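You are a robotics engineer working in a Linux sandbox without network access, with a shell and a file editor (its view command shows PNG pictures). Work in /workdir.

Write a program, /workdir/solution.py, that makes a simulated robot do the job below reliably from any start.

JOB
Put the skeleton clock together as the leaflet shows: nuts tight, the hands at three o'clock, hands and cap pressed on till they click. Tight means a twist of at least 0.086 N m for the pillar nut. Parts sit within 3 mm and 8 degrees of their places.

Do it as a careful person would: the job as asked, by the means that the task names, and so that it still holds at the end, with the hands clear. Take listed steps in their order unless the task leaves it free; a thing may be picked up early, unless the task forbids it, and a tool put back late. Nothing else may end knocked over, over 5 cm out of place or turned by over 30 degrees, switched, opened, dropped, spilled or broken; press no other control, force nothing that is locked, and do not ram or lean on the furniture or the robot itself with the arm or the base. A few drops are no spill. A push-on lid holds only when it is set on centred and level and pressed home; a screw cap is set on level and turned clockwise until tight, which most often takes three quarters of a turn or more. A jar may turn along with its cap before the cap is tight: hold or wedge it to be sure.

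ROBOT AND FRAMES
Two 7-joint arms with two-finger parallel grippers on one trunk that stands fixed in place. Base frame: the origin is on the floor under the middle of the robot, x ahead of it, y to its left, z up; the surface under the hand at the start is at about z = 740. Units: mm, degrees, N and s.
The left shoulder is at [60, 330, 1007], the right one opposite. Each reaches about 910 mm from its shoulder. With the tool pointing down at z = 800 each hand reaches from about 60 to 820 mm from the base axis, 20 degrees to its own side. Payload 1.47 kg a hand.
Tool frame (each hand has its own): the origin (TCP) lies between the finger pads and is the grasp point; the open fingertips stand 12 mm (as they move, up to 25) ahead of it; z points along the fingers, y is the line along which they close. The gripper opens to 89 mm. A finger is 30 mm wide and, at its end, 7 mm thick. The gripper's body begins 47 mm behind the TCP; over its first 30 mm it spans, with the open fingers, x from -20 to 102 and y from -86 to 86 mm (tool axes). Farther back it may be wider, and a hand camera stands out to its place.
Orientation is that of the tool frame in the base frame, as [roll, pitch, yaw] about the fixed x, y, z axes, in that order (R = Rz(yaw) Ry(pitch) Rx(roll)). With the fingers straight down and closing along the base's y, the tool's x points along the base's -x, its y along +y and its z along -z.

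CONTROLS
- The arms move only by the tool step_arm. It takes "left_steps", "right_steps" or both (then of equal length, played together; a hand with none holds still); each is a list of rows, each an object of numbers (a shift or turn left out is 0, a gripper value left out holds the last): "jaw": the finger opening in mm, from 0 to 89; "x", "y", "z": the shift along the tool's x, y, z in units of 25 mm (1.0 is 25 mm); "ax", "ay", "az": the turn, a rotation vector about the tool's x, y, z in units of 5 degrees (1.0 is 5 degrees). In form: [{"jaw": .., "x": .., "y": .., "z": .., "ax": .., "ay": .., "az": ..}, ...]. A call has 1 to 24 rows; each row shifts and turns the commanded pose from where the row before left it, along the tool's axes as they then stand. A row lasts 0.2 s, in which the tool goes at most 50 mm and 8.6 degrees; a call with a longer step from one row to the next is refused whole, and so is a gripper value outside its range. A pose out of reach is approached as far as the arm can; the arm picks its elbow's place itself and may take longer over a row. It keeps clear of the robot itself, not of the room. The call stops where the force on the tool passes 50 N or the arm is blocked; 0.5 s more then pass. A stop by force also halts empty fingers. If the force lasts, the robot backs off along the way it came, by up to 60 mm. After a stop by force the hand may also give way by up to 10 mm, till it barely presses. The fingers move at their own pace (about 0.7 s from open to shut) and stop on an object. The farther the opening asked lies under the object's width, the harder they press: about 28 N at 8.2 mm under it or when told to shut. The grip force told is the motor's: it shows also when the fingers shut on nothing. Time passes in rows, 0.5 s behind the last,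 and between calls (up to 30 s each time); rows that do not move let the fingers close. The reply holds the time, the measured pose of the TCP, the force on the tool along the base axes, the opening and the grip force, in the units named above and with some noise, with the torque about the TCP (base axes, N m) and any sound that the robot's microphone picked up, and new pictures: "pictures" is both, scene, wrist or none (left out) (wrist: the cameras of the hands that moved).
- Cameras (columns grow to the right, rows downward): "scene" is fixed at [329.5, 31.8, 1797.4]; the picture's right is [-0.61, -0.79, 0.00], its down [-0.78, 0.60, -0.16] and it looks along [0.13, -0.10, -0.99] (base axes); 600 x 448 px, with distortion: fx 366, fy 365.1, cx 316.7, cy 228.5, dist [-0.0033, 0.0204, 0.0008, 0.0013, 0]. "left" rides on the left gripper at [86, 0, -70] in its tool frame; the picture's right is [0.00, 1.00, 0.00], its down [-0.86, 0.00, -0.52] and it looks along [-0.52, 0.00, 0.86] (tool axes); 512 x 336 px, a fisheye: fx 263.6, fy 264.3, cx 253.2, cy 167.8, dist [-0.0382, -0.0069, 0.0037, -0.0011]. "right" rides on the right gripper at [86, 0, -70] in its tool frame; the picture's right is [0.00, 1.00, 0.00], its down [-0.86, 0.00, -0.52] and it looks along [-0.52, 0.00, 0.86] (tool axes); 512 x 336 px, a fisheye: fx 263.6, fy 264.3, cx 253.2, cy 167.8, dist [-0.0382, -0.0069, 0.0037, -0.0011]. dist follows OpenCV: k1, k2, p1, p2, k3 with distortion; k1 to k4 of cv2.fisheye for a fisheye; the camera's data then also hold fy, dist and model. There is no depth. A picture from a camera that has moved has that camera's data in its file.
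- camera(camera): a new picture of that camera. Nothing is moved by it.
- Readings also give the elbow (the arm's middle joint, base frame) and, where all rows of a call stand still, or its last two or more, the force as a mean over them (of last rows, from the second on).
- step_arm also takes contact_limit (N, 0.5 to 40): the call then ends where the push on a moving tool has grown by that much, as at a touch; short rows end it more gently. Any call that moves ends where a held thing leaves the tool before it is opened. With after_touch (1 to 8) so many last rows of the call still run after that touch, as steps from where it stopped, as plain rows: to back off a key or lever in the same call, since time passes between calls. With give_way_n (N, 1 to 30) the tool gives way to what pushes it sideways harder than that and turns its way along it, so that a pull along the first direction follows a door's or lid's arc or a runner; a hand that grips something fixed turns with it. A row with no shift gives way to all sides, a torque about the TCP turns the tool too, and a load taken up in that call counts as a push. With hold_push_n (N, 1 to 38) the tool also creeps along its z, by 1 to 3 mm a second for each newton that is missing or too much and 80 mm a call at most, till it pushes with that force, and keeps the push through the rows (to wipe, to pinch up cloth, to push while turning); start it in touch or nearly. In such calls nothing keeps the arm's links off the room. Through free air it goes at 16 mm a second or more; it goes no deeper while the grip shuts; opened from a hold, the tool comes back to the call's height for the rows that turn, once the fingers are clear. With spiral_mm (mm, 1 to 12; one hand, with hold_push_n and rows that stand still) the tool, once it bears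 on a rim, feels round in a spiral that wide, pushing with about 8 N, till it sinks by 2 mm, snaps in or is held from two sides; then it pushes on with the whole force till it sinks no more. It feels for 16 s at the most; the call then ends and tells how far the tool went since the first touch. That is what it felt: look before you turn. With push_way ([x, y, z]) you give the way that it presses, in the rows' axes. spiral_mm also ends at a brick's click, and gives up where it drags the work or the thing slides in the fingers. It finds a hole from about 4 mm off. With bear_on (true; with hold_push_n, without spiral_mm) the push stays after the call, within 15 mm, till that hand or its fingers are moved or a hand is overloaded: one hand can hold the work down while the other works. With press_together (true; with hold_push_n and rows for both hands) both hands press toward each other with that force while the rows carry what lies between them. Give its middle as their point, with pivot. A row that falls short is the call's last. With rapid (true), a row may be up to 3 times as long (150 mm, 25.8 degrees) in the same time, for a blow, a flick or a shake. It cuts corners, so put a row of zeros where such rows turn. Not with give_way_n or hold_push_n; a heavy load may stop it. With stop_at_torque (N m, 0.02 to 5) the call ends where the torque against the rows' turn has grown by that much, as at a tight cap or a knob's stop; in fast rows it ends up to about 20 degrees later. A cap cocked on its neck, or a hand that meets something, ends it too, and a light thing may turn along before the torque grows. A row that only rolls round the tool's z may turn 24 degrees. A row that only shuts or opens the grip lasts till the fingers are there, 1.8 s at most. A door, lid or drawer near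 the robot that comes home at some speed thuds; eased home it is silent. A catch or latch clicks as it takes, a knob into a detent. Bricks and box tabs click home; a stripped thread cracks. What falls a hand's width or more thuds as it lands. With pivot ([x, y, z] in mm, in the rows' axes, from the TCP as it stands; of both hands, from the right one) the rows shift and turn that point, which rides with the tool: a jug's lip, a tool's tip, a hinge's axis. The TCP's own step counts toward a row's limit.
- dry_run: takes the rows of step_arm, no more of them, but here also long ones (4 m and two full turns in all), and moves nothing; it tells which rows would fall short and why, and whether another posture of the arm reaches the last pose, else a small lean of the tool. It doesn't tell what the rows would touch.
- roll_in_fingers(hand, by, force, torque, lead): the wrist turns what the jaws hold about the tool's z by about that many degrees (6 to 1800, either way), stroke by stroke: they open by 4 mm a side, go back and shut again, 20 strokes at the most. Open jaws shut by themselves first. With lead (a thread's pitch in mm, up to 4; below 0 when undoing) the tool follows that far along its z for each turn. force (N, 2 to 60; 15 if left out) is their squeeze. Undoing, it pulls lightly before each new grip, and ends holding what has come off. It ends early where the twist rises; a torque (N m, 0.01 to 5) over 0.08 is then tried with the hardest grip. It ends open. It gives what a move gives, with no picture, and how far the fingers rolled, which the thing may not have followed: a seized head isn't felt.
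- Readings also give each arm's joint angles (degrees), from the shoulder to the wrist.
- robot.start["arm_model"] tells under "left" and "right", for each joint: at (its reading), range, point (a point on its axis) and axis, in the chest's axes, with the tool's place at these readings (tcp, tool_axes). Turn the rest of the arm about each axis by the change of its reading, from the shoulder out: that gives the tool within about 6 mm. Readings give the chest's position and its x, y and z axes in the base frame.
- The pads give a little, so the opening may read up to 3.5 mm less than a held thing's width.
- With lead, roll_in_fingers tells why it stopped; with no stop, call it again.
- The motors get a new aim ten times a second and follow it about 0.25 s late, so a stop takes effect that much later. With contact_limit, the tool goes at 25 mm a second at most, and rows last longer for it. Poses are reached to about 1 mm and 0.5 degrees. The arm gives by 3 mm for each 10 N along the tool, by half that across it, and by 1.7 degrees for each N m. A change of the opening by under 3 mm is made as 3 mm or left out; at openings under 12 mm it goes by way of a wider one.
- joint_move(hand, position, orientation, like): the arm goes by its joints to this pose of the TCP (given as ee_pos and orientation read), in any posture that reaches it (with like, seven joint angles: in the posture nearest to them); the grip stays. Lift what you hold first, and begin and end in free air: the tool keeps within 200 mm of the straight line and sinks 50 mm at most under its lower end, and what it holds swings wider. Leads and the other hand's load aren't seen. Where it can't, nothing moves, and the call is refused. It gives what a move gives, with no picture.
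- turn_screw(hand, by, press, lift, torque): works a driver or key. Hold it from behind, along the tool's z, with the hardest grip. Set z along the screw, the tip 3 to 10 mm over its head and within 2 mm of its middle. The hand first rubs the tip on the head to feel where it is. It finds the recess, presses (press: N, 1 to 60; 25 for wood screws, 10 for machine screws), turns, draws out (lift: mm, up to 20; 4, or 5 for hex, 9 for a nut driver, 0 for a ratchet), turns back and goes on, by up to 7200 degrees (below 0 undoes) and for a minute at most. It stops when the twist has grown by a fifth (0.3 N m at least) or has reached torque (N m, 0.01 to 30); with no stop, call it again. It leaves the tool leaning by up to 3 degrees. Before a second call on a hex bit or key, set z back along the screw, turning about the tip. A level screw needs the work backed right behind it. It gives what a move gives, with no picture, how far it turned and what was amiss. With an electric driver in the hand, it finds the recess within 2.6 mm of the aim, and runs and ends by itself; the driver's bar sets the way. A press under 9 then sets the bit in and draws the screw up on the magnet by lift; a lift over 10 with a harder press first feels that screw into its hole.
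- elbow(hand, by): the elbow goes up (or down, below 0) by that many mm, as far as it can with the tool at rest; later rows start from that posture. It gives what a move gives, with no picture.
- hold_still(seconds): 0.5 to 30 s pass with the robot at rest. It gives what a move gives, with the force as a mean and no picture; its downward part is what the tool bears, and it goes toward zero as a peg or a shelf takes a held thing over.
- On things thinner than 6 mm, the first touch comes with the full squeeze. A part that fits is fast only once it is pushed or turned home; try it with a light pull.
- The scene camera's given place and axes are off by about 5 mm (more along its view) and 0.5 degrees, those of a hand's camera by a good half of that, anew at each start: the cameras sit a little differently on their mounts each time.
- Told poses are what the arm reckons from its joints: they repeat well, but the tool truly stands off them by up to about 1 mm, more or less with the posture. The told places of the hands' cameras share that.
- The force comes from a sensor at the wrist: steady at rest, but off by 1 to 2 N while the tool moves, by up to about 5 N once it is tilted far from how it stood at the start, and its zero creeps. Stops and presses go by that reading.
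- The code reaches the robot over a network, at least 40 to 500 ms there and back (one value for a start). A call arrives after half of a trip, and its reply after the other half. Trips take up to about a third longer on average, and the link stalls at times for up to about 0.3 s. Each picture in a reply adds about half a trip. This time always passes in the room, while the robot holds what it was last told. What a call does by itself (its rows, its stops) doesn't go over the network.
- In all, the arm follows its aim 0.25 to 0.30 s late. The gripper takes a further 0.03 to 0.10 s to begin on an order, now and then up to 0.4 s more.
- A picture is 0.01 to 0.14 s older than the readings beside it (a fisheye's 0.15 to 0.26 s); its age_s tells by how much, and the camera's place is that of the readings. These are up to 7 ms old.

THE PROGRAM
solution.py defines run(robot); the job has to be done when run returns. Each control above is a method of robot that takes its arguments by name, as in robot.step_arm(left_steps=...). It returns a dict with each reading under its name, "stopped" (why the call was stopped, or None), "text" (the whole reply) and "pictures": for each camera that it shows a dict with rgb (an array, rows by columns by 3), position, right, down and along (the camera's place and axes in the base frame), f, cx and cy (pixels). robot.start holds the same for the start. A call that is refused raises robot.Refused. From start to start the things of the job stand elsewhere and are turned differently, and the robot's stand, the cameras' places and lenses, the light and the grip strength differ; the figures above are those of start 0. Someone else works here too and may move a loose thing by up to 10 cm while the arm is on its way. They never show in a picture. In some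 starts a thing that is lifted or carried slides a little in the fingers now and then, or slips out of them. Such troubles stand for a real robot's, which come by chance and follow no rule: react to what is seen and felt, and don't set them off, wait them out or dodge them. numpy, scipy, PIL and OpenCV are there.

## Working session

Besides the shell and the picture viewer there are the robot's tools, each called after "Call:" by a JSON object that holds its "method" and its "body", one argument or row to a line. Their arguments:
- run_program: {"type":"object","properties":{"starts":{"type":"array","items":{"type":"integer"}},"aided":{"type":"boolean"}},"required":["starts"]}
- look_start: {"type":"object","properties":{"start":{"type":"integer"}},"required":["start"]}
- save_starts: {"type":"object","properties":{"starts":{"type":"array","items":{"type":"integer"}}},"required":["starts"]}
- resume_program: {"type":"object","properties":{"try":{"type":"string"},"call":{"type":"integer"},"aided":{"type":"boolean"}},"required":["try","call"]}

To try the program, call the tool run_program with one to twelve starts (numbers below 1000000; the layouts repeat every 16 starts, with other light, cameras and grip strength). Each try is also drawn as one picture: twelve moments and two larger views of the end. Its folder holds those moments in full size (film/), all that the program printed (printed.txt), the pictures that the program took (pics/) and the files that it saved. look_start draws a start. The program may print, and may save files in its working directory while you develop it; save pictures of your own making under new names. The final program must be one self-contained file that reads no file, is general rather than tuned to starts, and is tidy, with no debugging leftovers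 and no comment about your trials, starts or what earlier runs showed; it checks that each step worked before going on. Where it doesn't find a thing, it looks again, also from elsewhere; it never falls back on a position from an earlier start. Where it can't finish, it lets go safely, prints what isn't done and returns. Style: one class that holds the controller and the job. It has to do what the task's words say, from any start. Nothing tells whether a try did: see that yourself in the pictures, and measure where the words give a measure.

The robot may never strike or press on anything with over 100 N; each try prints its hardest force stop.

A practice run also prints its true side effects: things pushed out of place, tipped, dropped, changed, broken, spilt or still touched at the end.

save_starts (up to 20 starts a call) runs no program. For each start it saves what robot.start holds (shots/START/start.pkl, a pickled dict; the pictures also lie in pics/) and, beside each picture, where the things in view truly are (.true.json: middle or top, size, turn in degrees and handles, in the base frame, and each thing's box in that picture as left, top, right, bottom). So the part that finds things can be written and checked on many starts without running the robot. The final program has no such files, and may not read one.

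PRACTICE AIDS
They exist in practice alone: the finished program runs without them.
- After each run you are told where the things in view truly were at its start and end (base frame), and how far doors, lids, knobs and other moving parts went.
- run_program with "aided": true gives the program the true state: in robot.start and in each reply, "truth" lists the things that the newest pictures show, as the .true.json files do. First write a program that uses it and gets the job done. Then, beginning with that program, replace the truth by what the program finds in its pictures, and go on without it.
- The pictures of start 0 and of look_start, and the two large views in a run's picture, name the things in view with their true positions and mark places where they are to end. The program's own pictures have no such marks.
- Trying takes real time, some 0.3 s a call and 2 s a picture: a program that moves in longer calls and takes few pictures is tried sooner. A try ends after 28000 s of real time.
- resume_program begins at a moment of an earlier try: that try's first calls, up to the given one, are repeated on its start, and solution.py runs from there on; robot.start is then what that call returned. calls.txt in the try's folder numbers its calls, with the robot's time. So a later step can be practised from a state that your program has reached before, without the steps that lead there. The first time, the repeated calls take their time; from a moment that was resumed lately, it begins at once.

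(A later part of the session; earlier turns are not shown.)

```bash
cd /workdir; cat src/h_job.py
```

```text
# ---------------------------------------------------------------- the controller and the job

HOME = {hand: downward((310, 330 * side, 1000), 0) for hand, side in SIDE.items()}
SURVEY_LINES = {'right': (-350, -190, -30), 'left': (130, 290)}
SURVEY_POSTS = ((470, 0), (550, 20), (670, 31), (790, 31))          # the camera's x and the tool's lean
SURVEY_HEIGHT = 1000
WORK_AREA = np.array([[-390, -305], [310, 685]])                    # corners, from the peg board's middle
ROOM, CLEAR_HEIGHT = 18., 940.
NUT_TWIST, NUT_PITCH, HARDEST_PUSH = .15, .8, 40.
PECKS = [(0, 0)] + [polar(radius, angle) for radius in (1.2, 2.3) for angle in (180, 0, 120, 300, 240, 60)]
ATTEMPTS = 14


class Clockmaker:
    """Puts the clock together, one arm at a time. A RuntimeError stands for a setback that may be tried again."""

    def __init__(self, robot):
        self.robot, self.state = robot, robot.start
        self.hand = self.aim = self.load = self.clock = None
        self.mounts = {hand: np.eye(4) for hand in SIDE}
        self.fixtures, self.parts, self.steps_left = {}, [], list(STEPS)
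        self.barred, self.failed_grips = [], []
        self.surveys, self.placed, self.clicked = 0, None, False

    # ------------------------------------------------------------ what is known

    def tool(self):
        axes = Rotation.from_euler('xyz', self.state[self.hand + '_orientation'], degrees=True).as_matrix()
        return frame(self.state[self.hand + '_ee_pos'], axes)

    def jaw(self):
        return self.state[self.hand + '_grip_width']

    def force(self):
        return np.array(self.state[self.hand + '_wrist_force'])

    def things(self, *without):
        known = [self.clock, *self.fixtures.values(), *self.parts]
        return [thing for thing in known if thing and not any(thing is other for other in without)]

    def forget(self, part):
        self.parts = [other for other in self.parts if other is not part]

    def missing(self):
        names = [step.name for step in self.steps_left]
        for part in self.parts:
            names.remove(part.name)
        return names

    def work_area(self):
        return WORK_AREA + self.fixtures['peg board'].pose[:2, 3]

    # ------------------------------------------------------------ moving

    def order(self, control, **arguments):
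        """Calls one of the robot's controls and tells why it stopped early, if it did."""
        try:
            self.state = getattr(self.robot, control)(**arguments)
        except self.robot.Refused as refusal:
            raise RuntimeError(f'the robot refused {control}: {refusal}') from None
        self.clicked |= any(sound in str(self.state.get('heard')) for sound in ('snap', 'click'))
        if self.state['stopped']:
            self.aim = self.tool()
        return self.state['stopped'] or ''

    def play(self, poses=(), jaw=None, still=0, **options):
        """Takes the working hand through the poses and tells whether a touch ended that."""
        for first in range(0, max(len(poses), 1), 24):
            rows = rows_through(self.aim, poses[first:first + 24]) + [{} for _ in range(still)]
            if jaw is not None:
                rows[0]['jaw'] = float(jaw)
            self.aim = [self.aim, *poses[first:first + 24]][-1]
            stopped = self.order('step_arm', **{self.hand + '_steps': rows}, **options)
            if self.load and ('left the tool' in stopped or self.jaw() < self.load.width - 4):
                raise RuntimeError(f'the {self.let_go().name} slipped out of the fingers')
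            if 'contact_limit' in options and 'as much as was asked' in stopped:
                return True
            if 'left the tool' in stopped:
                return False
            if stopped:
                raise RuntimeError(stopped)
            if np.greater(gap(self.tool(), self.aim), (12, 6)).any():
                self.aim = self.tool()
                raise RuntimeError('the arm fell short of its goal')
        return False

    def shove(self, goal):
        """One step of the commanded pose against something that doesn't give."""
        rows, self.aim = rows_through(self.aim, [goal]), goal
        return self.order('step_arm', **{self.hand + '_steps': rows + [{}]})

    def move(self, goal, step=45., jaw=None, route=None):
        """Goes to the goal, straight or by the route, and checks that it got there."""
        def arrived():
            return np.less(gap(self.tool(), goal), (2.5, 2)).all()

        for _ in range(3):
            self.play(route or between(self.hand, self.aim, goal, step), jaw)
            if not arrived():
                self.play(still=1)
            if arrived():
                self.aim = nudged(goal, .2 * twist_between(goal, self.tool()))
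                return
            self.aim, route = self.tool(), None
        raise RuntimeError('the arm fell short of its goal')

    def joints(self):
        return self.state[self.hand + '_joint angles']

    def move_by_joints(self, goal, like):
        angles = Rotation.from_matrix(goal[:3, :3]).as_euler('xyz', degrees=True)
        self.order('joint_move', hand=self.hand, position=goal[:3, 3].tolist(), orientation=angles.tolist(), like=like)
        self.aim = self.tool()

    def relax(self):
        """Takes an arm whose elbow has sunk or whose wrist has wound up back to its plain posture at home."""
        _, _, upper_arm, _, forearm, wrist, roll = self.joints()
        if max(abs(upper_arm), abs(forearm)) > 75 or wrist < 0 or abs(roll) > 165:
            heights = np.arange(self.aim[2, 3], CLEAR_HEIGHT, 20) + 20 - self.aim[2, 3]
            with contextlib.suppress(RuntimeError):
                self.play([drawn_in(self.hand, shift(z=height) @ self.aim, 25) for height in heights], still=1)
            self.move_by_joints(HOME[self.hand], HOME_JOINTS)

    def feel(self, goal, force, step=2.):
        return self.play(between(self.hand, self.aim, goal, step), contact_limit=force)

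    def rise(self, height):
        self.move(drawn_in(self.hand, shift(z=height) @ self.aim, 3), 12)

    def lift(self, height):
        """Raises the load gently, and lets go of it if it is caught on something."""
        goal = drawn_in(self.hand, shift(z=height) @ self.aim, 3)
        for _ in range(3):
            if not self.feel(goal, 6, 4):
                return
        raise RuntimeError(f'the {self.release().name} is caught')

    def back_off(self, distance):
        self.move(drawn_in(self.hand, self.aim @ shift(z=-distance), 3), 12)

    def set_jaw(self, jaw):
        self.play(jaw=jaw, still=1)

    def open_fingers(self, jaw):
        for _ in range(3):
            if self.jaw() < jaw - 2:
                self.set_jaw(jaw)

    def travel(self, goal, jaw=None):
        """Goes up, across and down to the goal, by the lowest way that keeps clear of everything."""
        def leg(*stations):
            return [drawn_in(self.hand, pose, 3) for start, end in zip(stations, stations[1:])
                    for pose in between(self.hand, start, end, 35)]

        if not self.load:
            self.relax()
        things, widths = self.things(), {round(self.jaw()), round(self.jaw() if jaw is None else jaw)}
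        for inward, height in itertools.product((0, 160), (0, 830, 870, 910, 950, 1000)):
            first, last = (shift(z=max(height - end[2, 3], 0)) @ end for end in (self.aim, goal))
            ways = [shift(x=-inward * (end[0, 3] > 600)) @ end for end in (first, last)] if inward else []
            across = leg(first, *ways, last)
            if all(clearance(pose, width, things, self.load, ROOM) >= ROOM
                   for pose in [first, *across] for width in widths):
                break
        if height > self.aim[2, 3]:
            self.play(leg(self.aim, first))
        self.move(goal, jaw=jaw, route=across + (leg(last, goal) if height > goal[2, 3] else []))

    def park(self):
        self.travel(HOME[self.hand], WIDE_OPEN)
        self.move_by_joints(HOME[self.hand], HOME_JOINTS)

    def use(self, hand):
        if hand != self.hand:
            self.park()
            self.hand = hand
            self.aim = self.tool()

    # ------------------------------------------------------------ looking

    def look(self):
        self.play(still=1, pictures='wrist')
        return view_from(self.state['pictures'][self.hand], self.tool(), self.jaw(), self.mounts[self.hand])

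    def look_round(self, place, distance=175, angles=((-80, 28), (0, 28), (80, 28))):
        """Views of a place from several sides, each given by the tool's roll and the camera's slant."""
        views, outward = [], heading(place - SHOULDER[self.hand])
        for roll, slant in angles[::-1 if roll_of(self.hand, self.aim) > 0 else 1]:
            for farther, lean in itertools.product((0, 35, 80), range(0, 49, 6)):
                camera = (shift(*place) @ turn(Z, outward) @ turn(Y, -lean) @ downward((0, 0, 0), roll)
                          @ turn(Y, -slant) @ shift(z=-distance - farther))
                tool = camera @ turn(Y, CAMERA_PITCH) @ shift(*-CAMERA_AT)
                if reachable(self.hand, tool, 14) and clearance(tool, WIDE_OPEN, self.things(), floor=ROOM) > ROOM + 2:
                    self.travel(tool, WIDE_OPEN)
                    views.append(self.look())
                    break
        return views

    def scan(self):
        """Views of the whole table by both hands, from other places each time."""
        views, aside = {}, (0, 55, -45)[self.surveys % 3]
        self.surveys += 1
        for hand in sorted(SIDE, key=lambda hand: hand != self.hand):
            self.use(hand)
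            views[hand] = []
            for line, y in enumerate(SURVEY_LINES[hand]):
                for x, lean in SURVEY_POSTS[::-1 if line % 2 else 1]:
                    camera = downward((x - abs(aside) * .7, y + aside, SURVEY_HEIGHT), 0) @ turn(Y, lean)
                    self.travel(drawn_in(hand, camera @ shift(*-CAMERA_AT)), WIDE_OPEN)
                    views[hand].append(self.look())
        return views

    def find_large_things(self, views):
        """Finds the clock, the peg board, the rack, the dial and the plate, as far as they are still apart."""
        sheet, found = overview(views, np.array([620, 0, TABLE + 14]), (440, 600), 3.5), {}
        left = [step.name for step in self.steps_left]
        for name, shape, height, yaws in (('enamel dial', SHAPES['enamel dial'], 12, [0]),
                                          ('clock', CLOCK, 0, range(0, 45, 5)),
                                          ('peg board', PEG_BOARD, 0, range(0, 360, 4)),
                                          ('front plate', SHAPES['front plate'], 12, range(0, 360, 6)),
                                          ('rack', RACK, 0, range(0, 360, 4))):
            if name not in LARGE or name in left:
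                found[name] = find_large(name, shape, TABLE + height, yaws, sheet, views, list(found.values()),
                                         LOOSE if name in LARGE else STANDING)
        return found

    def calibrate_camera(self, survey_views):
        """Finds how the working hand's camera sits on its mount, from views all round the clock."""
        angles = ((-125, 42), (-65, 28), (0, 0), (0, 30), (65, 28), (125, 42))
        views = self.look_round(self.clock.pose[:3, 3] + 57 * Z, 235, angles)
        _, mount = calibrate([self.clock], views, np.eye(4), (6, 4, 3, 2, 2, 1.4, 1.4, 1, 1))
        seen = fit(CLOCK, self.clock.pose, views, STANDING, (), WIDE_SPANS)
        self.clock.pose, self.clock.share = seen.pose, seen.share
        _, self.mounts[self.hand] = calibrate([self.clock], views + survey_views, mount, (2, 1.4, 1, 1))

    def get_ready(self):
        for self.hand in SIDE:
            self.move_by_joints(HOME[self.hand], HOME_JOINTS)
        scans = self.scan()
        views = [*scans['left'], *scans['right']]
        found = self.find_large_things(views)
        self.clock = found['clock']
        self.clock.pose = turned_clock(self.clock, views, ())
        self.fixtures = {'peg board': found['peg board'], 'rack': found['rack'], 'leaflet': find_leaflet(views)}
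        for hand in sorted(SIDE, key=lambda hand: hand != self.hand):
            self.use(hand)
            self.calibrate_camera(scans[hand])
        self.take_stock(views)

    def take_stock(self, views):
        """Renews all that is known from views of the whole table."""
        found = self.find_large_things(views)
        self.fixtures.update({name: found[name] for name in ('peg board', 'rack')})
        self.parts = [part for part in self.parts if part.name in SMALL]
        for name in LARGE:
            if name in found and found[name].share > FAINT:
                self.parts.append(settle_large(found[name], views, self.things()))
        low, high = self.work_area()
        self.review(views, (low + high) / 2, (high - low) / 2, SMALL)

    def spots_in(self, views, centre, half):
        """Busy places in an area that no known thing accounts for."""
        board, (low, high) = self.fixtures['peg board'], self.work_area()
        marks = carry(board.pose, [(*at, 0) for at in PEGS + list(itertools.product((133, -133), (80, -80)))])
        return [spot for spot in busy_spots(views, np.r_[centre, TABLE + 10], half, self.things(*self.parts))
                if (low < spot[:2]).all() and (spot[:2] < high).all()
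                and np.linalg.norm((marks - spot)[:, :2], axis=1).min() > 6
                and not any(covers(thing, spot, 5) for thing in self.things(board))]

    def review(self, views, centre, half, names=()):
        """Checks the small parts known in an area, then looks there for those gone and the named ones, if missing."""
        names = list(names)
        for part in self.parts:
            close = views_of(views, middle_of(part), 4, [self.clock])
            if part.name in SMALL and len(close) > 1 and (np.abs(middle_of(part)[:2] - centre) < half).all():
                self.forget(part)
                result = settle(part.name, part.pose, close, self.things(), tilt_of(part.pose) > 9)
                self.parts += [result] * bool(result.share > FAINT)
                names += [part.name] * bool(result.share <= FAINT)
        wanted = [name for name in self.missing() if name in names]
        if wanted:
            self.parts += search(wanted, self.spots_in(views, centre, half), views, self.things(), self.barred)

    def examine(self, part):
        """Looks closely where a part is thought to be. Gives it as now seen, or None if it isn't there."""
        place = carry(part.pose, part.shape.middle * (.4, .4, 1))
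        reach = {hand: min(spare_reach(hand, downward(place + 60 * Z, 0)), 0) + 40 * (hand == self.hand) for hand in SIDE}
        self.use(max(SIDE, key=reach.get))
        views = self.look_round(place, 175 + 60 * (part.name in LARGE))
        self.forget(part)
        if part.name in LARGE:
            seen = [settle_large(part, views, self.things())]
< truncated lines 295-416 >
...lf.load.origin if on_rack or cost > 150 else tool

    # ------------------------------------------------------------ handling

    def grasp(self, thing, plan):
        """Comes in along the fingers, after a last look, and shuts them; gives the tool pose that was aimed at."""
        self.use(plan.hand)
        tool, wide = thing.pose @ plan.grip.pose, min(plan.grip.width + 26, WIDE_OPEN)
        self.failed_grips.append(tool)
        back = next((back for back in (45, 65, 85) if clearance(tool @ shift(z=-back), wide, self.things()) > 6), 105)
        self.travel(drawn_in(self.hand, tool @ shift(z=-back), 3), wide)
        seen = fit(thing.shape, thing.pose, [self.look()], STANDING, self.things(thing))
        if seen.share < CHANCE - .05 or gap(seen.pose, thing.pose)[0] > 6:
            raise RuntimeError(f'the {thing.name} has moved')
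        round_and_upright = thing.name in SMALL and thing.name not in KEYED and tilt_of(thing.pose) < 9
        thing.pose = frame(seen.pose[:3, 3], (thing if round_and_upright else seen).pose[:3, :3])
        tool = thing.pose @ plan.grip.pose
        self.move(drawn_in(self.hand, tool @ shift(z=5 - back), 1), jaw=plan.jaw)
        self.feel(tool, 4, 2.5)
        if gap(self.tool(), tool)[0] < 3:
            self.set_jaw(0)
            if abs(self.jaw() - plan.grip.width) < 1.8:
                self.failed_grips.pop()
                return tool
            self.set_jaw(plan.jaw)
        self.back_off(30)
        raise RuntimeError(f'the fingers did not get hold of the {thing.name}')

    def pick(self, part, plan):
        aimed = self.grasp(part, plan)
        centred = shift(y=-(inverse(self.tool()) @ aimed)[1, 3])
        self.load = Record(part=part, pose=centred @ inverse(self.tool()) @ part.pose, width=self.jaw(), origin=aimed)
        self.forget(part)
        self.lift(16)

    def let_go(self):
        """Notes that the load is now a loose part again, somewhere under the hand."""
        part, pose, self.load = self.load.part, self.tool() @ self.load.pose, None
        part.pose = rest_on(self.things(), part.shape, upright(pose) if tilt_of(pose) < 50 else pose)
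        self.parts.append(part)
        return part

    def release(self, by=8):
        part = self.let_go()
        self.play(jaw=min(self.jaw() + by, WIDE_OPEN), still=3)
        return part

    def set_down(self):
        tool = self.free_place()
        self.travel(shift(z=26) @ tool)
        self.move(shift(z=14) @ tool, 6)
        self.feel(shift(z=-1) @ tool, 3, 1.5)
        self.release(12)
        self.back_off(40)

    def restage(self, part):
        """Stands the part up on a free place, or else first takes away a neighbour that is in the way."""
        plan = self.plan_staging(part)
        if not plan:
            near = sorted((other for other in self.parts if other is not part and other.name in SMALL),
                          key=lambda other: np.linalg.norm(middle_of(other) - middle_of(part)))[:3]
            blocking = next((other for other in near if self.plan_staging(part, other)), None)
            if not blocking and not self.plan_staging(part, *near):
                self.failed_grips = []
                raise RuntimeError(f'there is no way to grip the {part.name}')
            part = self.examine(blocking or near[0])
            plan = part and self.plan_staging(part)
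        if plan:
            self.pick(part, plan)
            self.set_down()

    def draw_clock_near(self):
        """Slides the clock toward an arm if one of its pins is out of reach, pulling in line with its middle."""
        worst = min(self.steps_left, key=lambda step: max(self.reach_for(hand, step) for hand in SIDE))
        hand = max(SIDE, key=lambda hand: self.reach_for(hand, worst))
        if self.reach_for(hand, worst) > 4:
            return
        way = unit((SHOULDER[hand] - self.seat_of(worst)[:3, 3]) * (1, 1, 0))
        pull, options = shift(*way * (10 - self.reach_for(hand, worst))), []
        for grip in straight_grips('clock'):
            cost, jaw = stance(hand, self.clock.pose @ grip.pose, grip.width, self.things())
            lever = self.clock.pose[:3, :3] @ grip.pose[:3, 3]
            options.append(Record(hand=hand, grip=grip, jaw=jaw, cost=cost + abs(np.cross(lever, way)[2]) / 8))
        plan = min(options, key=lambda option: option.cost)
        self.clock.share = 0.
        self.grasp(self.clock, plan)
        self.move(pull @ self.aim, 3)
        self.clock.pose = pull @ self.clock.pose
        self.set_jaw(plan.jaw)
        self.rise(80)
        self.find_clock()

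    # ------------------------------------------------------------ fitting

    def line_up(self, step, fitting):
        """Brings the load over its pin and, from a picture of both, gives the tool pose that seats it."""
        self.travel(shift(z=step.entry + 9) @ self.seat_of(step) @ fitting)
        view, part = self.look(), self.load.part
        seen = fit(part.shape, view.tool @ self.load.pose, [view], IN_HAND, axes=view.tool[:3, :3])
        if seen.share < CHANCE:
            raise RuntimeError(f'the {part.name} has shifted in the fingers')
        part.pose, self.load.pose = seen.pose, inverse(view.tool) @ seen.pose
        self.check_clock(view, [part, *self.parts])
        seat = self.seat_of(step)
        skew = heading((fitting @ self.load.pose)[:, 0]) if part.name in KEYED else 0
        tool = seat @ turn(Z, -skew) @ fitting
        return shift(*seat[:3, 3] - (tool @ self.load.pose)[:3, 3]) @ tool

    def height_over(self, tool):
        return self.tool()[2, 3] - tool[2, 3]

    def slide_down(self, tool, lowest, force):
        """Lowers the hand toward a height over the tool pose for as long as it gets on; gives the height reached."""
        for _ in range(12):
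            before = self.height_over(tool)
            touched = self.feel(shift(z=lowest) @ tool, force, 2.2 if before - lowest > 12 else 1.1)
            if not touched or before - self.height_over(tool) < .5 or self.height_over(tool) < lowest + 3:
                break
        return self.height_over(tool)

    def lower(self, step, tool):
        """Feels the load onto its pin and down to its seat."""
        def turned(pose, yaw):
            foot = (pose @ self.load.pose)[:3, 3]
            return shift(*foot) @ turn(Z, yaw) @ shift(*-foot) @ pose

        wiggle = .8 if step.name in LARGE else 4.
        for index, (x, y) in enumerate(PECKS):
            trial = turned(tool, (0, wiggle, -wiggle)[index % 3] * (step.name == 'enamel dial')) @ shift(x, y)
            self.move(shift(z=step.entry + 6) @ trial)
            self.aim = self.tool()
            self.move(shift(z=step.entry + 3.5) @ trial)
            if self.slide_down(trial, step.entry - 6, 5) < step.entry - 2.5:
                break
        else:
            raise RuntimeError(f'the {step.name} did not find its pin')
        for yaw in (0, 1, -1, 2, -2):
            tool = turned(trial, yaw * wiggle)
            if yaw:
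                self.move(shift(z=self.height_over(tool) + 2.5) @ tool)
            if self.slide_down(tool, -1.5, 8 if step.name not in LARGE else 5) < step.proud + 2:
                return
        raise RuntimeError(f'the {step.name} does not go down')

    def insert(self, step, part, plan):
        self.pick(part, plan)
        self.clicked = False
        self.lower(step, self.line_up(step, plan.fitting))
        self.release().pose = self.seat_of(step)

    def tool_at(self, step, height=0.):
        """The tool pose that grips the placed part on its seat, raised by so much."""
        return shift(z=height) @ self.seat_of(step) @ self.placed.fitting

    def confirm(self, step):
        """Looks from above at the placed part; gives by how many degrees it is turned from where it should be."""
        part, above = self.placed.part, drawn_in(self.placed.hand, self.tool_at(step, 45), 3)
        self.use(self.placed.hand)
        if np.linalg.norm((above - self.aim)[:2, 3]) > 12:
            self.travel(above, self.placed.grip.width + 8)
        self.open_fingers(self.placed.grip.width + 8)
        self.move(above, 12)
        view = self.look()
        self.check_clock(view, self.parts)
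        guess = shift(z=step.proud / 2) @ self.seat_of(step)
        seen = max((fit(part.shape, guess @ turn(Z, yaw), [view], ON_PIN, self.things(part))
                    for yaw in ((0, 4, -4, 8, -8) if part.name in HANDS else (0,))), key=merit_of)
        if seen.share < CHANCE or gap(seen.pose, guess)[0] > 4:
            self.placed = None
            raise RuntimeError(f'the {step.name} is not seen on its seat')
        part.pose = seen.pose
        return heading((inverse(guess) @ seen.pose)[:, 0]) if step.name in KEYED else 0.

    def straddle(self, step, height):
        """Lowers the open fingers round the placed part."""
        self.move(self.tool_at(step, height + 20), 12)
        if self.slide_down(self.tool_at(step), height, 4) > height + 2.5:
            self.rise(20)
            raise RuntimeError(f'the fingers do not get round the {step.name}')

    def straighten(self, step):
        """Checks that the placed part is on its seat, and turns it on its pin until it points the right way."""
        for attempt in range(4):
            skew = self.confirm(step)
            if abs(skew) < 3.5 + attempt:
                return
            if step.name in LARGE:
                break
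            self.straddle(step, 1)
            self.set_jaw(0)
            self.play(between(self.hand, self.aim, self.aim @ turn(Z, skew), swing=1.5), still=2)
        self.placed = None
        raise RuntimeError(f'the {step.name} does not point the right way')

    def tighten(self, step):
        """Turns the nut until the twist rises, and again until it rises at once; then unwinds the wrist."""
        self.straddle(step, 3)
        for _ in range(6):
            stopped = self.order('roll_in_fingers', hand=self.hand, by=1500, torque=NUT_TWIST, lead=NUT_PITCH)
            tight, self.aim = 'twist' in stopped and self.state['fingers rolled'] < 120, self.tool()
            if tight or stopped and 'twist' not in stopped:
                break
            self.play([downward(self.tool_at(step, 2.5)[:3, 3], heading(self.aim[:, 0]))])
        wound = SIDE[self.hand] * self.joints()[6]
        self.play([shift(z=height) @ self.aim for height in (0, 0, 8, 20, 32)], self.placed.grip.width + 8)
        self.play([self.aim @ turn(Z, wound * share) for share in np.arange(1, 11) / 10])
        if not tight:
            raise RuntimeError('the nut is not tight yet')

    def push_home(self):
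        """Presses down ever harder, steering off side forces, until a click is heard; then eases off again."""
        start, rest = self.aim, self.force()
        for _ in range(16):
            push = self.force() - rest
            if self.clicked or push[2] > HARDEST_PUSH or self.shove(shift(*.3 * push[:2], -2.5) @ self.aim):
                break
        self.shove(start)

    def press(self, step):
        """Feels the top of a small part with the fingertips, on both sides of its pin; presses a push fit home."""
        jaw = 0 if step.name == 'centre cap' else 7.5
        top = self.seat_of(step)[2, 3] + SHAPES[step.name].high.max() + tip_at(jaw)
        tool = self.tool_at(step, top - self.tool_at(step)[2, 3])
        self.move(shift(z=7) @ tool)
        self.set_jaw(jaw)
        height = self.slide_down(tool, -3.5, 4)
        if step.name in PUSHED:
            self.push_home()
        self.open_fingers(self.placed.grip.width + 8)
        if not (self.clicked if step.name in PUSHED else abs(height) < 2.4):
            self.placed = None
            raise RuntimeError(f'the {step.name} is not home')

    def finish(self, step):
        """Makes the placed part fast and checks it; from then on it counts as a piece of the clock."""
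        self.straighten(step)
        if step.name == 'pillar nut':
            self.tighten(step)
            self.confirm(step)
        if step.name in SMALL and not (step.name in PUSHED and self.clicked):
            self.press(step)
        if step.name in KEYED + PUSHED and step.name in SMALL:
            self.straighten(step)
        self.move(drawn_in(self.hand, self.tool_at(step, 45), 3), 12)
        self.forget(self.placed.part)
        self.clock.shape = joined(self.clock.shape, SHAPES[step.name], step.seat[:3, 3])

    # ------------------------------------------------------------ the job

    def recover(self):
        """Leaves the working hand empty and in free air."""
        for attempt in range(5):
            try:
                self.aim = self.tool()
                if self.load and attempt > 2:
                    self.feel(shift(z=TABLE - self.aim[2, 3]) @ self.aim, 3, 4)
                    self.release()
                if self.load:
                    self.lift(16)
                elif self.state[self.hand + '_gripper_force'] > 5:
                    self.set_jaw(min(self.jaw() + 10, WIDE_OPEN))
                self.relax()
                if self.load:
                    self.set_down()
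                return
            except RuntimeError as setback:
                print('Setback:', setback)

    def place(self, step):
        """Puts the step's part on its pin, unless it is fast there already, or else stands it where that can be done."""
        self.draw_clock_near()
        part = self.locate(step)
        plan = self.plan_fitting(part, step)
        if not plan:
            return self.restage(part)
        on_pin = gap(part.pose, self.seat_of(step))[0] < step.proud + 3
        if not (on_pin and (self.clicked or step.name == 'pillar nut')):
            self.insert(step, part, plan)
        self.placed = Record(part=part, **vars(plan))

    def carry_out(self, step):
        self.barred, self.failed_grips, self.placed, self.clicked = [], [], None, False
        for _ in range(ATTEMPTS):
            try:
                if self.clock.share < CHANCE:
                    self.find_clock()
                if not self.placed:
                    self.place(step)
                if self.placed:
                    return self.finish(step)
            except RuntimeError as setback:
                print('Setback:', setback)
                self.recover()
        raise LookupError(f'the {step.name} could not be fitted')

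    def assemble(self):
        try:
            self.get_ready()
            while self.steps_left:
                self.carry_out(self.steps_left[0])
                del self.steps_left[0]
            print('The clock is put together.')
        except (LookupError, RuntimeError) as reason:
            print(f'Stopped: {reason}. Not fitted:', ', '.join(step.name for step in self.steps_left))
        try:
            self.recover()
            self.park()
        except RuntimeError as reason:
            print('The arm could not be parked:', reason)


def run(robot):
    Clockmaker(robot).assemble()
```

```bash
cd /workdir; sed -n 286,420p src/h_job.py
```

```text
    def examine(self, part):
        """Looks closely where a part is thought to be. Gives it as now seen, or None if it isn't there."""
        place = carry(part.pose, part.shape.middle * (.4, .4, 1))
        reach = {hand: min(spare_reach(hand, downward(place + 60 * Z, 0)), 0) + 40 * (hand == self.hand) for hand in SIDE}
        self.use(max(SIDE, key=reach.get))
        views = self.look_round(place, 175 + 60 * (part.name in LARGE))
        self.forget(part)
        if part.name in LARGE:
            seen = [settle_large(part, views, self.things())]
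        else:
            self.review(views, place[:2], (75, 75))
            spots = [place * (1, 1, 0) + (TABLE + 10) * Z] + self.spots_in(views, place[:2], (34, 34))[:3]
            seen = search([part.name], spots, views, self.things(), self.barred, part)
        if seen and seen[0].share > FAINT:
            self.parts += seen
            return seen[0]
        self.barred.append(part)
        self.review(views, place[:2], (140, 140), [part.name])
        return None

    def hunt(self, name):
        """Searches the whole table for a part, then looks closely at the places that nothing accounts for."""
        views, (low, high) = sum(self.scan().values(), []), self.work_area()
        self.take_stock(views)
        spots = self.spots_in(views, (low + high) / 2, (high - low) / 2) if name in SMALL else []
        spots = [spot for spot in spots if not any(covers(part, spot, 9) for part in self.parts)]
        for _ in range(5):
            if spots and not any(part.name == name for part in self.parts):
                self.examine(thing_of(name, SHAPES[name], shift(*spots[0][:2], TABLE)))
                spots = [spot for spot in spots if np.linalg.norm(spot - spots[0]) > 60]

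    def locate(self, step):
        """The part for the step, freshly seen from close by; the table is searched again if it is lost."""
        def trouble(part):
            return tilt_of(part.pose) + part.pose[0, 3] / 20 - 200 * (gap(part.pose, self.seat_of(step))[0] < 12)

        for _ in range(10):
            known = [part for part in self.parts if part.name == step.name]
            if known:
                part = self.examine(min(known, key=trouble))
                if part:
                    return part
            else:
                if self.surveys % 2 == 0:
                    self.barred = []
                self.hunt(step.name)
        raise LookupError(f'the {step.name} is nowhere to be seen')

    def check_clock(self, view, others):
        """Renews the clock's pose from the working hand's present view."""
        level = shift(*self.clock.pose[:2, 3], TABLE) @ turn(Z, heading(self.clock.pose[:, 0]))
        seen = max((fit(self.clock.shape, level, [view], STANDING, others, spans) for spans in (SPANS, WIDE_SPANS)),
                   key=merit_of)
        self.clock.share = seen.share
        if seen.share < CHANCE:
            raise RuntimeError('the clock is not where it was')
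        self.clock.pose = seen.pose

    def find_clock(self):
        """Finds the clock anew, near where it stood or else anywhere on the table."""
        for attempt in range(3):
            centre = self.clock.pose[:3, 3]
            views = sum(self.scan().values(), []) if attempt else self.look_round(centre + 40 * Z, 260)
            sheet = overview(views, centre + 14 * Z, (260, 260), 3.5)
            found = find_large('clock', CLOCK, TABLE, range(0, 45, 5), sheet, views, ())
            self.clock.pose = turned_clock(thing_of('clock', self.clock.shape, found.pose), views, ())
            views = self.look_round(self.clock.pose[:3, 3] + 57 * Z, 235)
            seen = fit(self.clock.shape, self.clock.pose, views, STANDING, (), WIDE_SPANS)
            self.clock.pose, self.clock.share = seen.pose, seen.share
            if seen.share > CHANCE:
                return
        raise LookupError('the clock is nowhere to be seen')

    # ------------------------------------------------------------ planning

    def seat_of(self, step):
        return self.clock.pose @ step.seat

    def reach_for(self, hand, step):
        """By how many mm this arm reaches beyond what the step needs."""
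        tools = np.array([self.seat_of(step) @ grip.pose for grip in straight_grips(step.name)])
        return spare_reach(hand, shift(z=step.entry + 15) @ tools).max()

    def plan_fitting(self, part, step):
        """The best grip with which one hand can take the part straight to its seat, if there is one."""
        best, bound, grips = None, 60, straight_grips(part.name)
        for hand in SIDE if tilt_of(part.pose) < 10 else ():
            tools = [self.seat_of(step) @ grip.pose for grip in grips]
            seats = [stance(hand, tool, grip.width, self.things(part), (7,))[0]
                     if reachable(hand, shift(z=step.entry + 15) @ tool, 2) else np.inf for tool, grip in zip(tools, grips)]
            for index, grip in enumerate(grips):
                fitting = index if part.name in KEYED else np.argmin(seats)
                cost, tool = seats[fitting] + 1.5 * (hand != self.hand), part.pose @ grip.pose
                if cost < bound and not any(np.less(gap(tool, failed), (8, 20)).all() for failed in self.failed_grips):
                    extra, jaw = stance(hand, tool, grip.width, self.things())
                    if cost + extra < bound:
                        bound, best = cost + extra, Record(hand=hand, grip=grip, jaw=jaw, fitting=grips[fitting].pose)
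        return best

    def plan_staging(self, part, *without):
        """The best grip with which to stand the part up elsewhere, if there is one."""
        best = None
        for hand in sorted(SIDE, key=lambda hand: hand != self.hand):
            best = best_grip(hand, part, self.things(part, *without), best.cost - 2 if best else 70, self.failed_grips) or best
        return best

    def free_place(self):
        """A tool pose that lets the load down on bare table, where the arm that is to fit it can stand over it."""
        part, things, (low, high) = self.load.part, self.things(), self.work_area()
        _, lean, height = setting_down(part.shape, Record(pose=inverse(self.load.pose), width=self.load.width))
        step = next(step for step in self.steps_left if step.name == part.name)
        places = np.array([(x, y, TABLE) for x in np.arange(max(low[0] + 70, 340), high[0] - 140, 25)
                           for y in np.arange(low[1] + 80, high[1] - 200, 25)])
        taken = cKDTree(np.vstack([carry(thing.pose, thing.shape.cloud)[:, :2] for thing in things]))
        room = taken.query(places[:, :2])[0] - part.shape.extent
        above = np.array([downward(place + 90 * Z, 0) for place in places])
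        spare = {hand: np.minimum(spare_reach(hand, above), self.reach_for(hand, step) + 35) - 25 * (hand != self.hand)
                 for hand in SIDE}
        costs = (150 / np.clip(room, 1, 80) + np.linalg.norm(places - self.aim[:3, 3], axis=1) / 300
                 + np.maximum(45 - np.maximum(*spare.values()), 0) / 10 + 999 * (spare_reach(self.hand, above) < 0))
        options = []
        for index in np.argsort(costs)[:40:3]:
            for yaw in range(0, 360, 30):
                tool = downward((0, 0, 0), yaw) @ turn(Y, lean)
                tool[:3, 3] = places[index] + height * Z - carry(tool @ self.load.pose, part.shape.middle) * (1, 1, 0)
                options.append((costs[index] + stance(self.hand, tool, self.load.width, things, (12,))[0]
                                + 50 * (rest_on(things, HUB, shift(*places[index] + 30 * Z))[2, 3] > TABLE)
                                + 100 / max(clearance(shift(z=24) @ tool, self.load.width, things, self.load), 1), tool))
        cost, tool = min(options, key=lambda option: option[0])
        on_rack = part.name in LARGE and covers(self.fixtures['rack'], self.load.origin[:3, 3], 60)
        return self.load.origin if on_rack or cost > 150 else tool

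    # ------------------------------------------------------------ handling

    def grasp(self, thing, plan):
```

```bash
cd /workdir; cat src/a_geom.py src/b_arm.py src/c_shapes.py
```

```text
import contextlib
import functools
import itertools
import math
from types import SimpleNamespace as Record

import cv2
import numpy as np
from scipy.spatial import cKDTree
from scipy.spatial.transform import Rotation

X, Y, Z = np.eye(3)


# ---------------------------------------------------------------- frames (4 x 4, mm)

def frame(at=(0, 0, 0), axes=np.eye(3)):
    pose = np.eye(4)
    pose[:3, :3], pose[:3, 3] = axes, at
    return pose


def shift(x=0., y=0., z=0.):
    return frame((x, y, z))


def turn(axis, degrees):
    return frame(axes=cv2.Rodrigues(np.asarray(axis, float) * math.radians(degrees))[0])


def inverse(pose):
    return frame(-pose[:3, 3] @ pose[:3, :3], pose[:3, :3].T)


def carry(pose, points):
    return np.asarray(points, float) @ pose[:3, :3].T + pose[:3, 3]


def rotvec(axes):
    return Rotation.from_matrix(axes).as_rotvec()


def nudged(pose, twist):
    """The pose shifted, and turned about its own origin, along the outer axes."""
    return frame(pose[:3, 3] + twist[:3], cv2.Rodrigues(np.array(twist[3:], float))[0] @ pose[:3, :3])


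def gap(one, other):
    """Distance in mm and angle in degrees between two poses."""
    cosine = (np.trace(one[:3, :3].T @ other[:3, :3]) - 1) / 2
    return np.linalg.norm(one[:3, 3] - other[:3, 3]), math.degrees(math.acos(np.clip(cosine, -1, 1)))


def unit(vector):
    return vector / (np.linalg.norm(vector, axis=-1, keepdims=True) + 1e-12)


def heading(vector):
    return math.degrees(math.atan2(vector[1], vector[0]))


def tilt_of(pose):
    return math.degrees(math.acos(np.clip(pose[2, 2], -1, 1)))


def upright(pose):
    """The pose, stood up by the shortest turn."""
    return nudged(pose, np.r_[0, 0, 0, unit(np.cross(pose[:3, 2], Z)) * math.radians(tilt_of(pose))])


def wrap(degrees):
    return (degrees + 180) % 360 - 180


def polar(radius, degrees):
    return radius * math.cos(math.radians(degrees)), radius * math.sin(math.radians(degrees))


# ---------------------------------------------------------------- arms and hands

SIDE = {'left': 1, 'right': -1}
SHOULDER = {hand: np.array([60., 330. * side, 1007.]) for hand, side in SIDE.items()}
ARM_LENGTH, WRIST_BACK, WRIST_ASIDE = 649., 247., 76.
HOME_JOINTS = [0., -45., 0., 148., 0., 77., 0.]
ROLL_LIMIT = 150.
CAMERA_AT, CAMERA_PITCH = np.array([86., 0., -70.]), 31.2
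WIDE_OPEN = 89.

# Boxes round the hand's rigid body in the tool frame: low corner, high corner.
HAND_BODY = np.array([[[-26, -52, -75], [38, 52, -47]],        # palm
                      [[-62, -52, -150], [40, 52, -75]],       # drive
                      [[70, -19, -104], [113, 19, -57]],       # camera
                      [[35, -12, -132], [85, 12, -90]],        # its bracket
                      [[-46, -46, -205], [46, 46, -150]],      # flange
                      [[-62, -62, -300], [62, 62, -205]]], float)


def downward(at, yaw, lean=(0., 0., 0.)):
    """A tool pose: fingers down, camera toward the heading `yaw`, then leant by a rotation vector."""
    cos, sin = polar(1, yaw)
    return nudged(frame(at, [[cos, sin, 0], [sin, -cos, 0], [0, 0, -1]]), np.r_[0, 0, 0, lean])


def bearing(hand, tool):
    return heading(tool[:3, 3] - WRIST_BACK * tool[:3, 2] - SHOULDER[hand])


def coordinates(hand, tool):
    """Place, lean and yaw of a tool pose, the yaw counted so that it never wraps within the wrist's range."""
    lean = unit(np.cross(-Z, tool[:3, 2])) * math.acos(np.clip(-tool[2, 2], -1, 1))
    yaw, ahead = heading(nudged(tool, np.r_[0, 0, 0, -lean])[:, 0]), bearing(hand, tool)
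    return np.r_[tool[:3, 3], lean, ahead + wrap(yaw - ahead)]


def roll_of(hand, tool):
    return coordinates(hand, tool)[6] - bearing(hand, tool)


def spare_reach(hand, tool):
    """By how many mm the arm could stretch further at this pose, or at each of a stack of poses."""
    back = SHOULDER[hand] - tool[..., :3, 3] + WRIST_BACK * tool[..., :3, 2]
    along = (back * tool[..., :3, 2]).sum(-1)
    stretch = np.hypot(along, np.linalg.norm(np.cross(back, tool[..., :3, 2]), axis=-1) - WRIST_ASIDE)
    return np.minimum(ARM_LENGTH - stretch, stretch - 150)


def reachable(hand, tool, spare=6.):
    return spare_reach(hand, tool) > spare and abs(roll_of(hand, tool)) < ROLL_LIMIT


def drawn_in(hand, tool, spare=10.):
    """The pose, brought level toward the shoulder until it is in reach."""
    inward = unit((SHOULDER[hand] - tool[:3, 3]) * (1, 1, 0))
    for _ in range(100):
        if spare_reach(hand, tool) > spare or np.linalg.norm((SHOULDER[hand] - tool[:3, 3])[:2]) < 450:
            break
        tool = shift(*2 * inward) @ tool
    return tool


def between(hand, start, goal, step=45., swing=8., descent=14.):
    """Poses from start (left out) to goal, at most `step` mm, `swing` degrees and `descent` mm downward apart."""
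    first, last = coordinates(hand, start), coordinates(hand, goal)
    change = last - first
    angle = math.hypot(math.degrees(np.linalg.norm(change[3:6])), change[6])
    count = math.ceil(max(1, np.linalg.norm(change[:3]) / step, angle / swing, -change[2] / descent))
    return [downward(c[:3], c[6], c[3:6]) for c in first + np.outer(np.arange(1, count + 1) / count, change)]


def rows_through(start, poses):
    rows = []
    for pose in poses:
        step = inverse(start) @ pose
        values = np.r_[step[:3, 3] / 25, np.degrees(rotvec(step[:3, :3])) / 5]
        rows.append(dict(zip(('x', 'y', 'z', 'ax', 'ay', 'az'), values.tolist())))
        start = pose
    return rows


def tip_at(jaw):
    """How far the fingertips stand ahead of the TCP at this opening."""
    return math.sqrt(55 ** 2 - (jaw / 2 - 9) ** 2) - 30.6


@functools.lru_cache(64)
def hand_boxes(jaw):
    """Boxes round the fingers at this opening, then those round the hand's body."""
    tip, pad = tip_at(jaw), jaw / 2
    finger = np.array([[[-15.5, pad, tip - 13], [15.5, pad + 7.5, tip]],
                       [[-16, pad, tip - 38], [16, pad + 12, tip - 13]],
                       [[-20, pad - 1, tip - 55], [20, pad + 20, tip - 38]],
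                       [[-20, 7, -50], [20, pad + 36, tip - 46]]])
    return np.concatenate([finger, np.sort(finger * (1, -1, 1), axis=1), HAND_BODY])


def corners(boxes):
    return np.stack([np.c_[boxes[:, i, 0], boxes[:, j, 1], boxes[:, k, 2]]
                     for i in (0, 1) for j in (0, 1) for k in (0, 1)], 1).reshape(-1, 3)


def box_distance(boxes, points):
    """Least distance from the points to the boxes; below zero if one lies inside."""
    if not len(points):
        return np.inf
    excess = np.abs(points[:, None] - boxes.mean(1)) - (boxes[:, 1] - boxes[:, 0]) / 2
    return (np.linalg.norm(np.maximum(excess, 0), axis=2) + np.minimum(excess.max(2), 0)).min()


def behind_boxes(boxes, points, eye):
    """Which points are hidden from the eye by one of the boxes."""
    times = (boxes[None] - points[:, None, None]) / (eye - points + 1e-9)[:, None, None]
    enter, leave = times.min(2).max(2), times.max(2).min(2)
    return ((enter < leave) & (leave > .005) & (enter < 1)).any(1)


# ---------------------------------------------------------------- shapes

def disc(radius, low, high, at=(0, 0), hole=0., edges='top foot side'):
    """An upright cylinder or ring; `edges` names those that show in pictures."""
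    return Record(start=at, end=at, radii=(radius, radius), low=low, high=high, hole=hole, edges=edges)


def bar(start, end, radius, low, high, end_radius=None, edges='top foot'):
    """A flat bar with upright flanks and square ends, `radius` being half its width."""
    return Record(start=start, end=end, radii=(radius, end_radius or radius), low=low, high=high, hole=0.,
                  edges=edges)


def ring_of(radius, spacing):
    """Evenly spread directions round a circle, and the arc that each stands for."""
    count = max(8, round(2 * math.pi * radius / spacing))
    angles = (np.arange(count) + .5) * 2 * math.pi / count
    return np.c_[np.cos(angles), np.sin(angles), np.zeros(count)], 2 * math.pi * radius / count


def spread(low, high, spacing):
    count = max(1, round((high - low) / spacing))
    return low + (np.arange(count) + .5) * (high - low) / count, (high - low) / count


def flanks(solid, spacing):
    """The solid's ground plan as pieces: points, outward normals, length per point, whether it is the hole."""
    start, end = np.r_[solid.start, 0.], np.r_[solid.end, 0.]
    if np.array_equal(start, end):
        for radius, sign in ((solid.radii[0], 1), (solid.hole, -1)):
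            if radius:
                outward, each = ring_of(radius, spacing)
                yield start + radius * outward, sign * outward, each, sign < 0
        return
    near, far = np.outer(solid.radii, np.cross(Z, unit(end - start)))
    ring = [start - near, end - far, end + far, start + near]
    for first, last in zip(ring, ring[1:] + ring[:1]):
        along, each = spread(0, np.linalg.norm(last - first), spacing)
        way = unit(last - first)
        yield first + np.outer(along, way), np.tile(np.cross(way, Z), (len(along), 1)), each, False


def shape_of(solids, spacing=2.5, tumbles=True):
    """Samples a union of solids: `rims` and `sides` for finding it in pictures, `cloud` for keeping clear.

    A shape that tumbles also gets the rims that show only from the side or from below."""
    shape = Record(**{key: np.array([getattr(solid, key) for solid in solids], float)
                      for key in ('start', 'end', 'radii', 'low', 'high', 'hole')})
    shape.axis, shape.length = unit(shape.end - shape.start), np.linalg.norm(shape.end - shape.start, axis=1)
    rims, sides, cloud = [], [np.zeros((0, 5))], []
    for solid in solids:
        for points, normals, each, inner in flanks(solid, spacing):
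            for name, height, up in (('top', solid.high, 1), ('foot', solid.low, -1)):
                plain = name in solid.edges or (inner and up > 0)
                if solid.edges and (plain or tumbles):
                    rims.append(np.c_[points + height * Z, normals, np.tile((up, each, plain), (len(points), 1))])
        if 'side' in solid.edges and solid.high - solid.low > 4:
            heights, each = spread(solid.low, solid.high, spacing)
            sides.append([(*solid.start, height, solid.radii[0], each) for height in heights])
        heights = np.linspace(solid.low, solid.high, 2 + int((solid.high - solid.low) / 9))
        cloud += [points + height * Z for points, *_ in flanks(solid, 4) for height in heights]
    rims, cloud = np.vstack(rims), np.vstack(cloud)
    beside = rims[:, :3] + .4 * rims[:, 3:6] - .3 * rims[:, 6:7] * Z
    above = rims[:, :3] + .4 * rims[:, 6:7] * Z + .1 * rims[:, 3:6]
    shape.rims = rims[(distance_to(shape, beside) > 0) & (distance_to(shape, above) > 0)]
    shape.solids, shape.sides, shape.cloud = solids, np.vstack(sides), cloud
    shape.middle = (cloud.min(0) + cloud.max(0)) / 2
    shape.extent = np.linalg.norm(cloud - shape.middle, axis=1).max()
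    return shape


def joined(shape, other, at):
    """One shape out of two, the other one standing at the given place."""
    moved = [Record(**{**vars(solid), 'start': np.add(solid.start, at[:2]), 'end': np.add(solid.end, at[:2]),
                       'low': solid.low + at[2], 'high': solid.high + at[2]}) for solid in other.solids]
    return shape_of(shape.solids + moved, 4, False)


def off_wall(shape, points):
    """Per point and solid: how far the point lies, in plan, outside the solid's outer wall."""
    offset = points - shape.start
    along = (offset * shape.axis).sum(-1)
    across = np.linalg.norm(offset - along[..., None] * shape.axis, axis=-1)
    share = np.clip(along / (shape.length + 1e-9), 0, 1)
    across -= shape.radii[:, 0] + share * (shape.radii[:, 1] - shape.radii[:, 0])
    return np.where(shape.length > 0, np.maximum(across, np.maximum(-along, along - shape.length)), across)


def off_plan(shape, points):
    plan = points[:, None, :2]
    in_hole = np.where(shape.hole > 0, shape.hole - np.linalg.norm(plan - shape.start, axis=-1), -np.inf)
    return np.maximum(off_wall(shape, plan), in_hole)


def distance_to(shape, points):
    """Distance from each point to the shape; below zero inside."""
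    plan, level = off_plan(shape, points), np.maximum(shape.low - points[:, 2:], points[:, 2:] - shape.high)
    return (np.hypot(np.maximum(plan, 0), np.maximum(level, 0)) + np.minimum(np.maximum(plan, level), 0)).min(1)


def behind_shape(shape, points, eye, margin=-.25):
    """Which points the shape, grown by the margin, hides from the eye (all in the shape's frame)."""
    ray = eye - points + 1e-9
    times = [(height - points[:, 2:]) / ray[:, 2:] for height in (shape.low - margin, shape.high + margin)]
    enter, leave = np.maximum(np.minimum(*times), 0), np.minimum(np.maximum(*times), 1)
    origin, way = points[:, None, :2], ray[:, None, :2]
    nearest = (((shape.start + shape.end) / 2 - origin) * way).sum(-1) / (way * way).sum(-1)
    outside = off_wall(shape, origin + way * np.clip(nearest, enter, leave)[..., None])
    farthest = np.maximum(*(np.linalg.norm(origin + way * time[..., None] - shape.start, axis=-1)
                            for time in (enter, leave)))
    return ((enter < leave) & (outside < margin) & (farthest > shape.hole - margin)).any(1)


def outline(shape, eyes):
    """The shape's edges from each of the eyes (in its frame): points, tangents, and lengths that are 0 if hidden."""
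    rims, sides, eyes = shape.rims, shape.sides, eyes[:, None]
    sight = eyes - rims[:, :3]
    flank, face = (sight * rims[:, 3:6]).sum(2) > 0, sight[..., 2] * rims[:, 6] > 0
    facing = (flank | face) & ((rims[:, 8] > 0) | (unit(sight)[..., 2] < .5))
    sight = (eyes - sides[:, :3]) * (1, 1, 0)
    cosine = np.minimum(sides[:, 3:4] / (np.linalg.norm(sight, axis=2, keepdims=True) + 1e-9), 1)
    toward, across = cosine * unit(sight), np.sqrt(1 - cosine ** 2) * unit(sight)[..., [1, 0, 2]] * (-1, 1, 0)
    points = np.hstack([rims[:, :3] + 0 * eyes] + [sides[:, :3] + sides[:, 3:4] * (toward + s * across) for s in (1, -1)])
    tangents = np.vstack([np.cross(Z, rims[:, 3:6]), np.tile(Z, (2 * len(sides), 1))])
    lengths = np.hstack([rims[:, 7] * facing] + [sides[:, 4] * (cosine[..., 0] < 1)] * 2)
    shown = lengths > 0
    lengths[shown] *= ~behind_shape(shape, points[shown], np.broadcast_to(eyes, points.shape)[shown])
    return points, tangents, lengths
```

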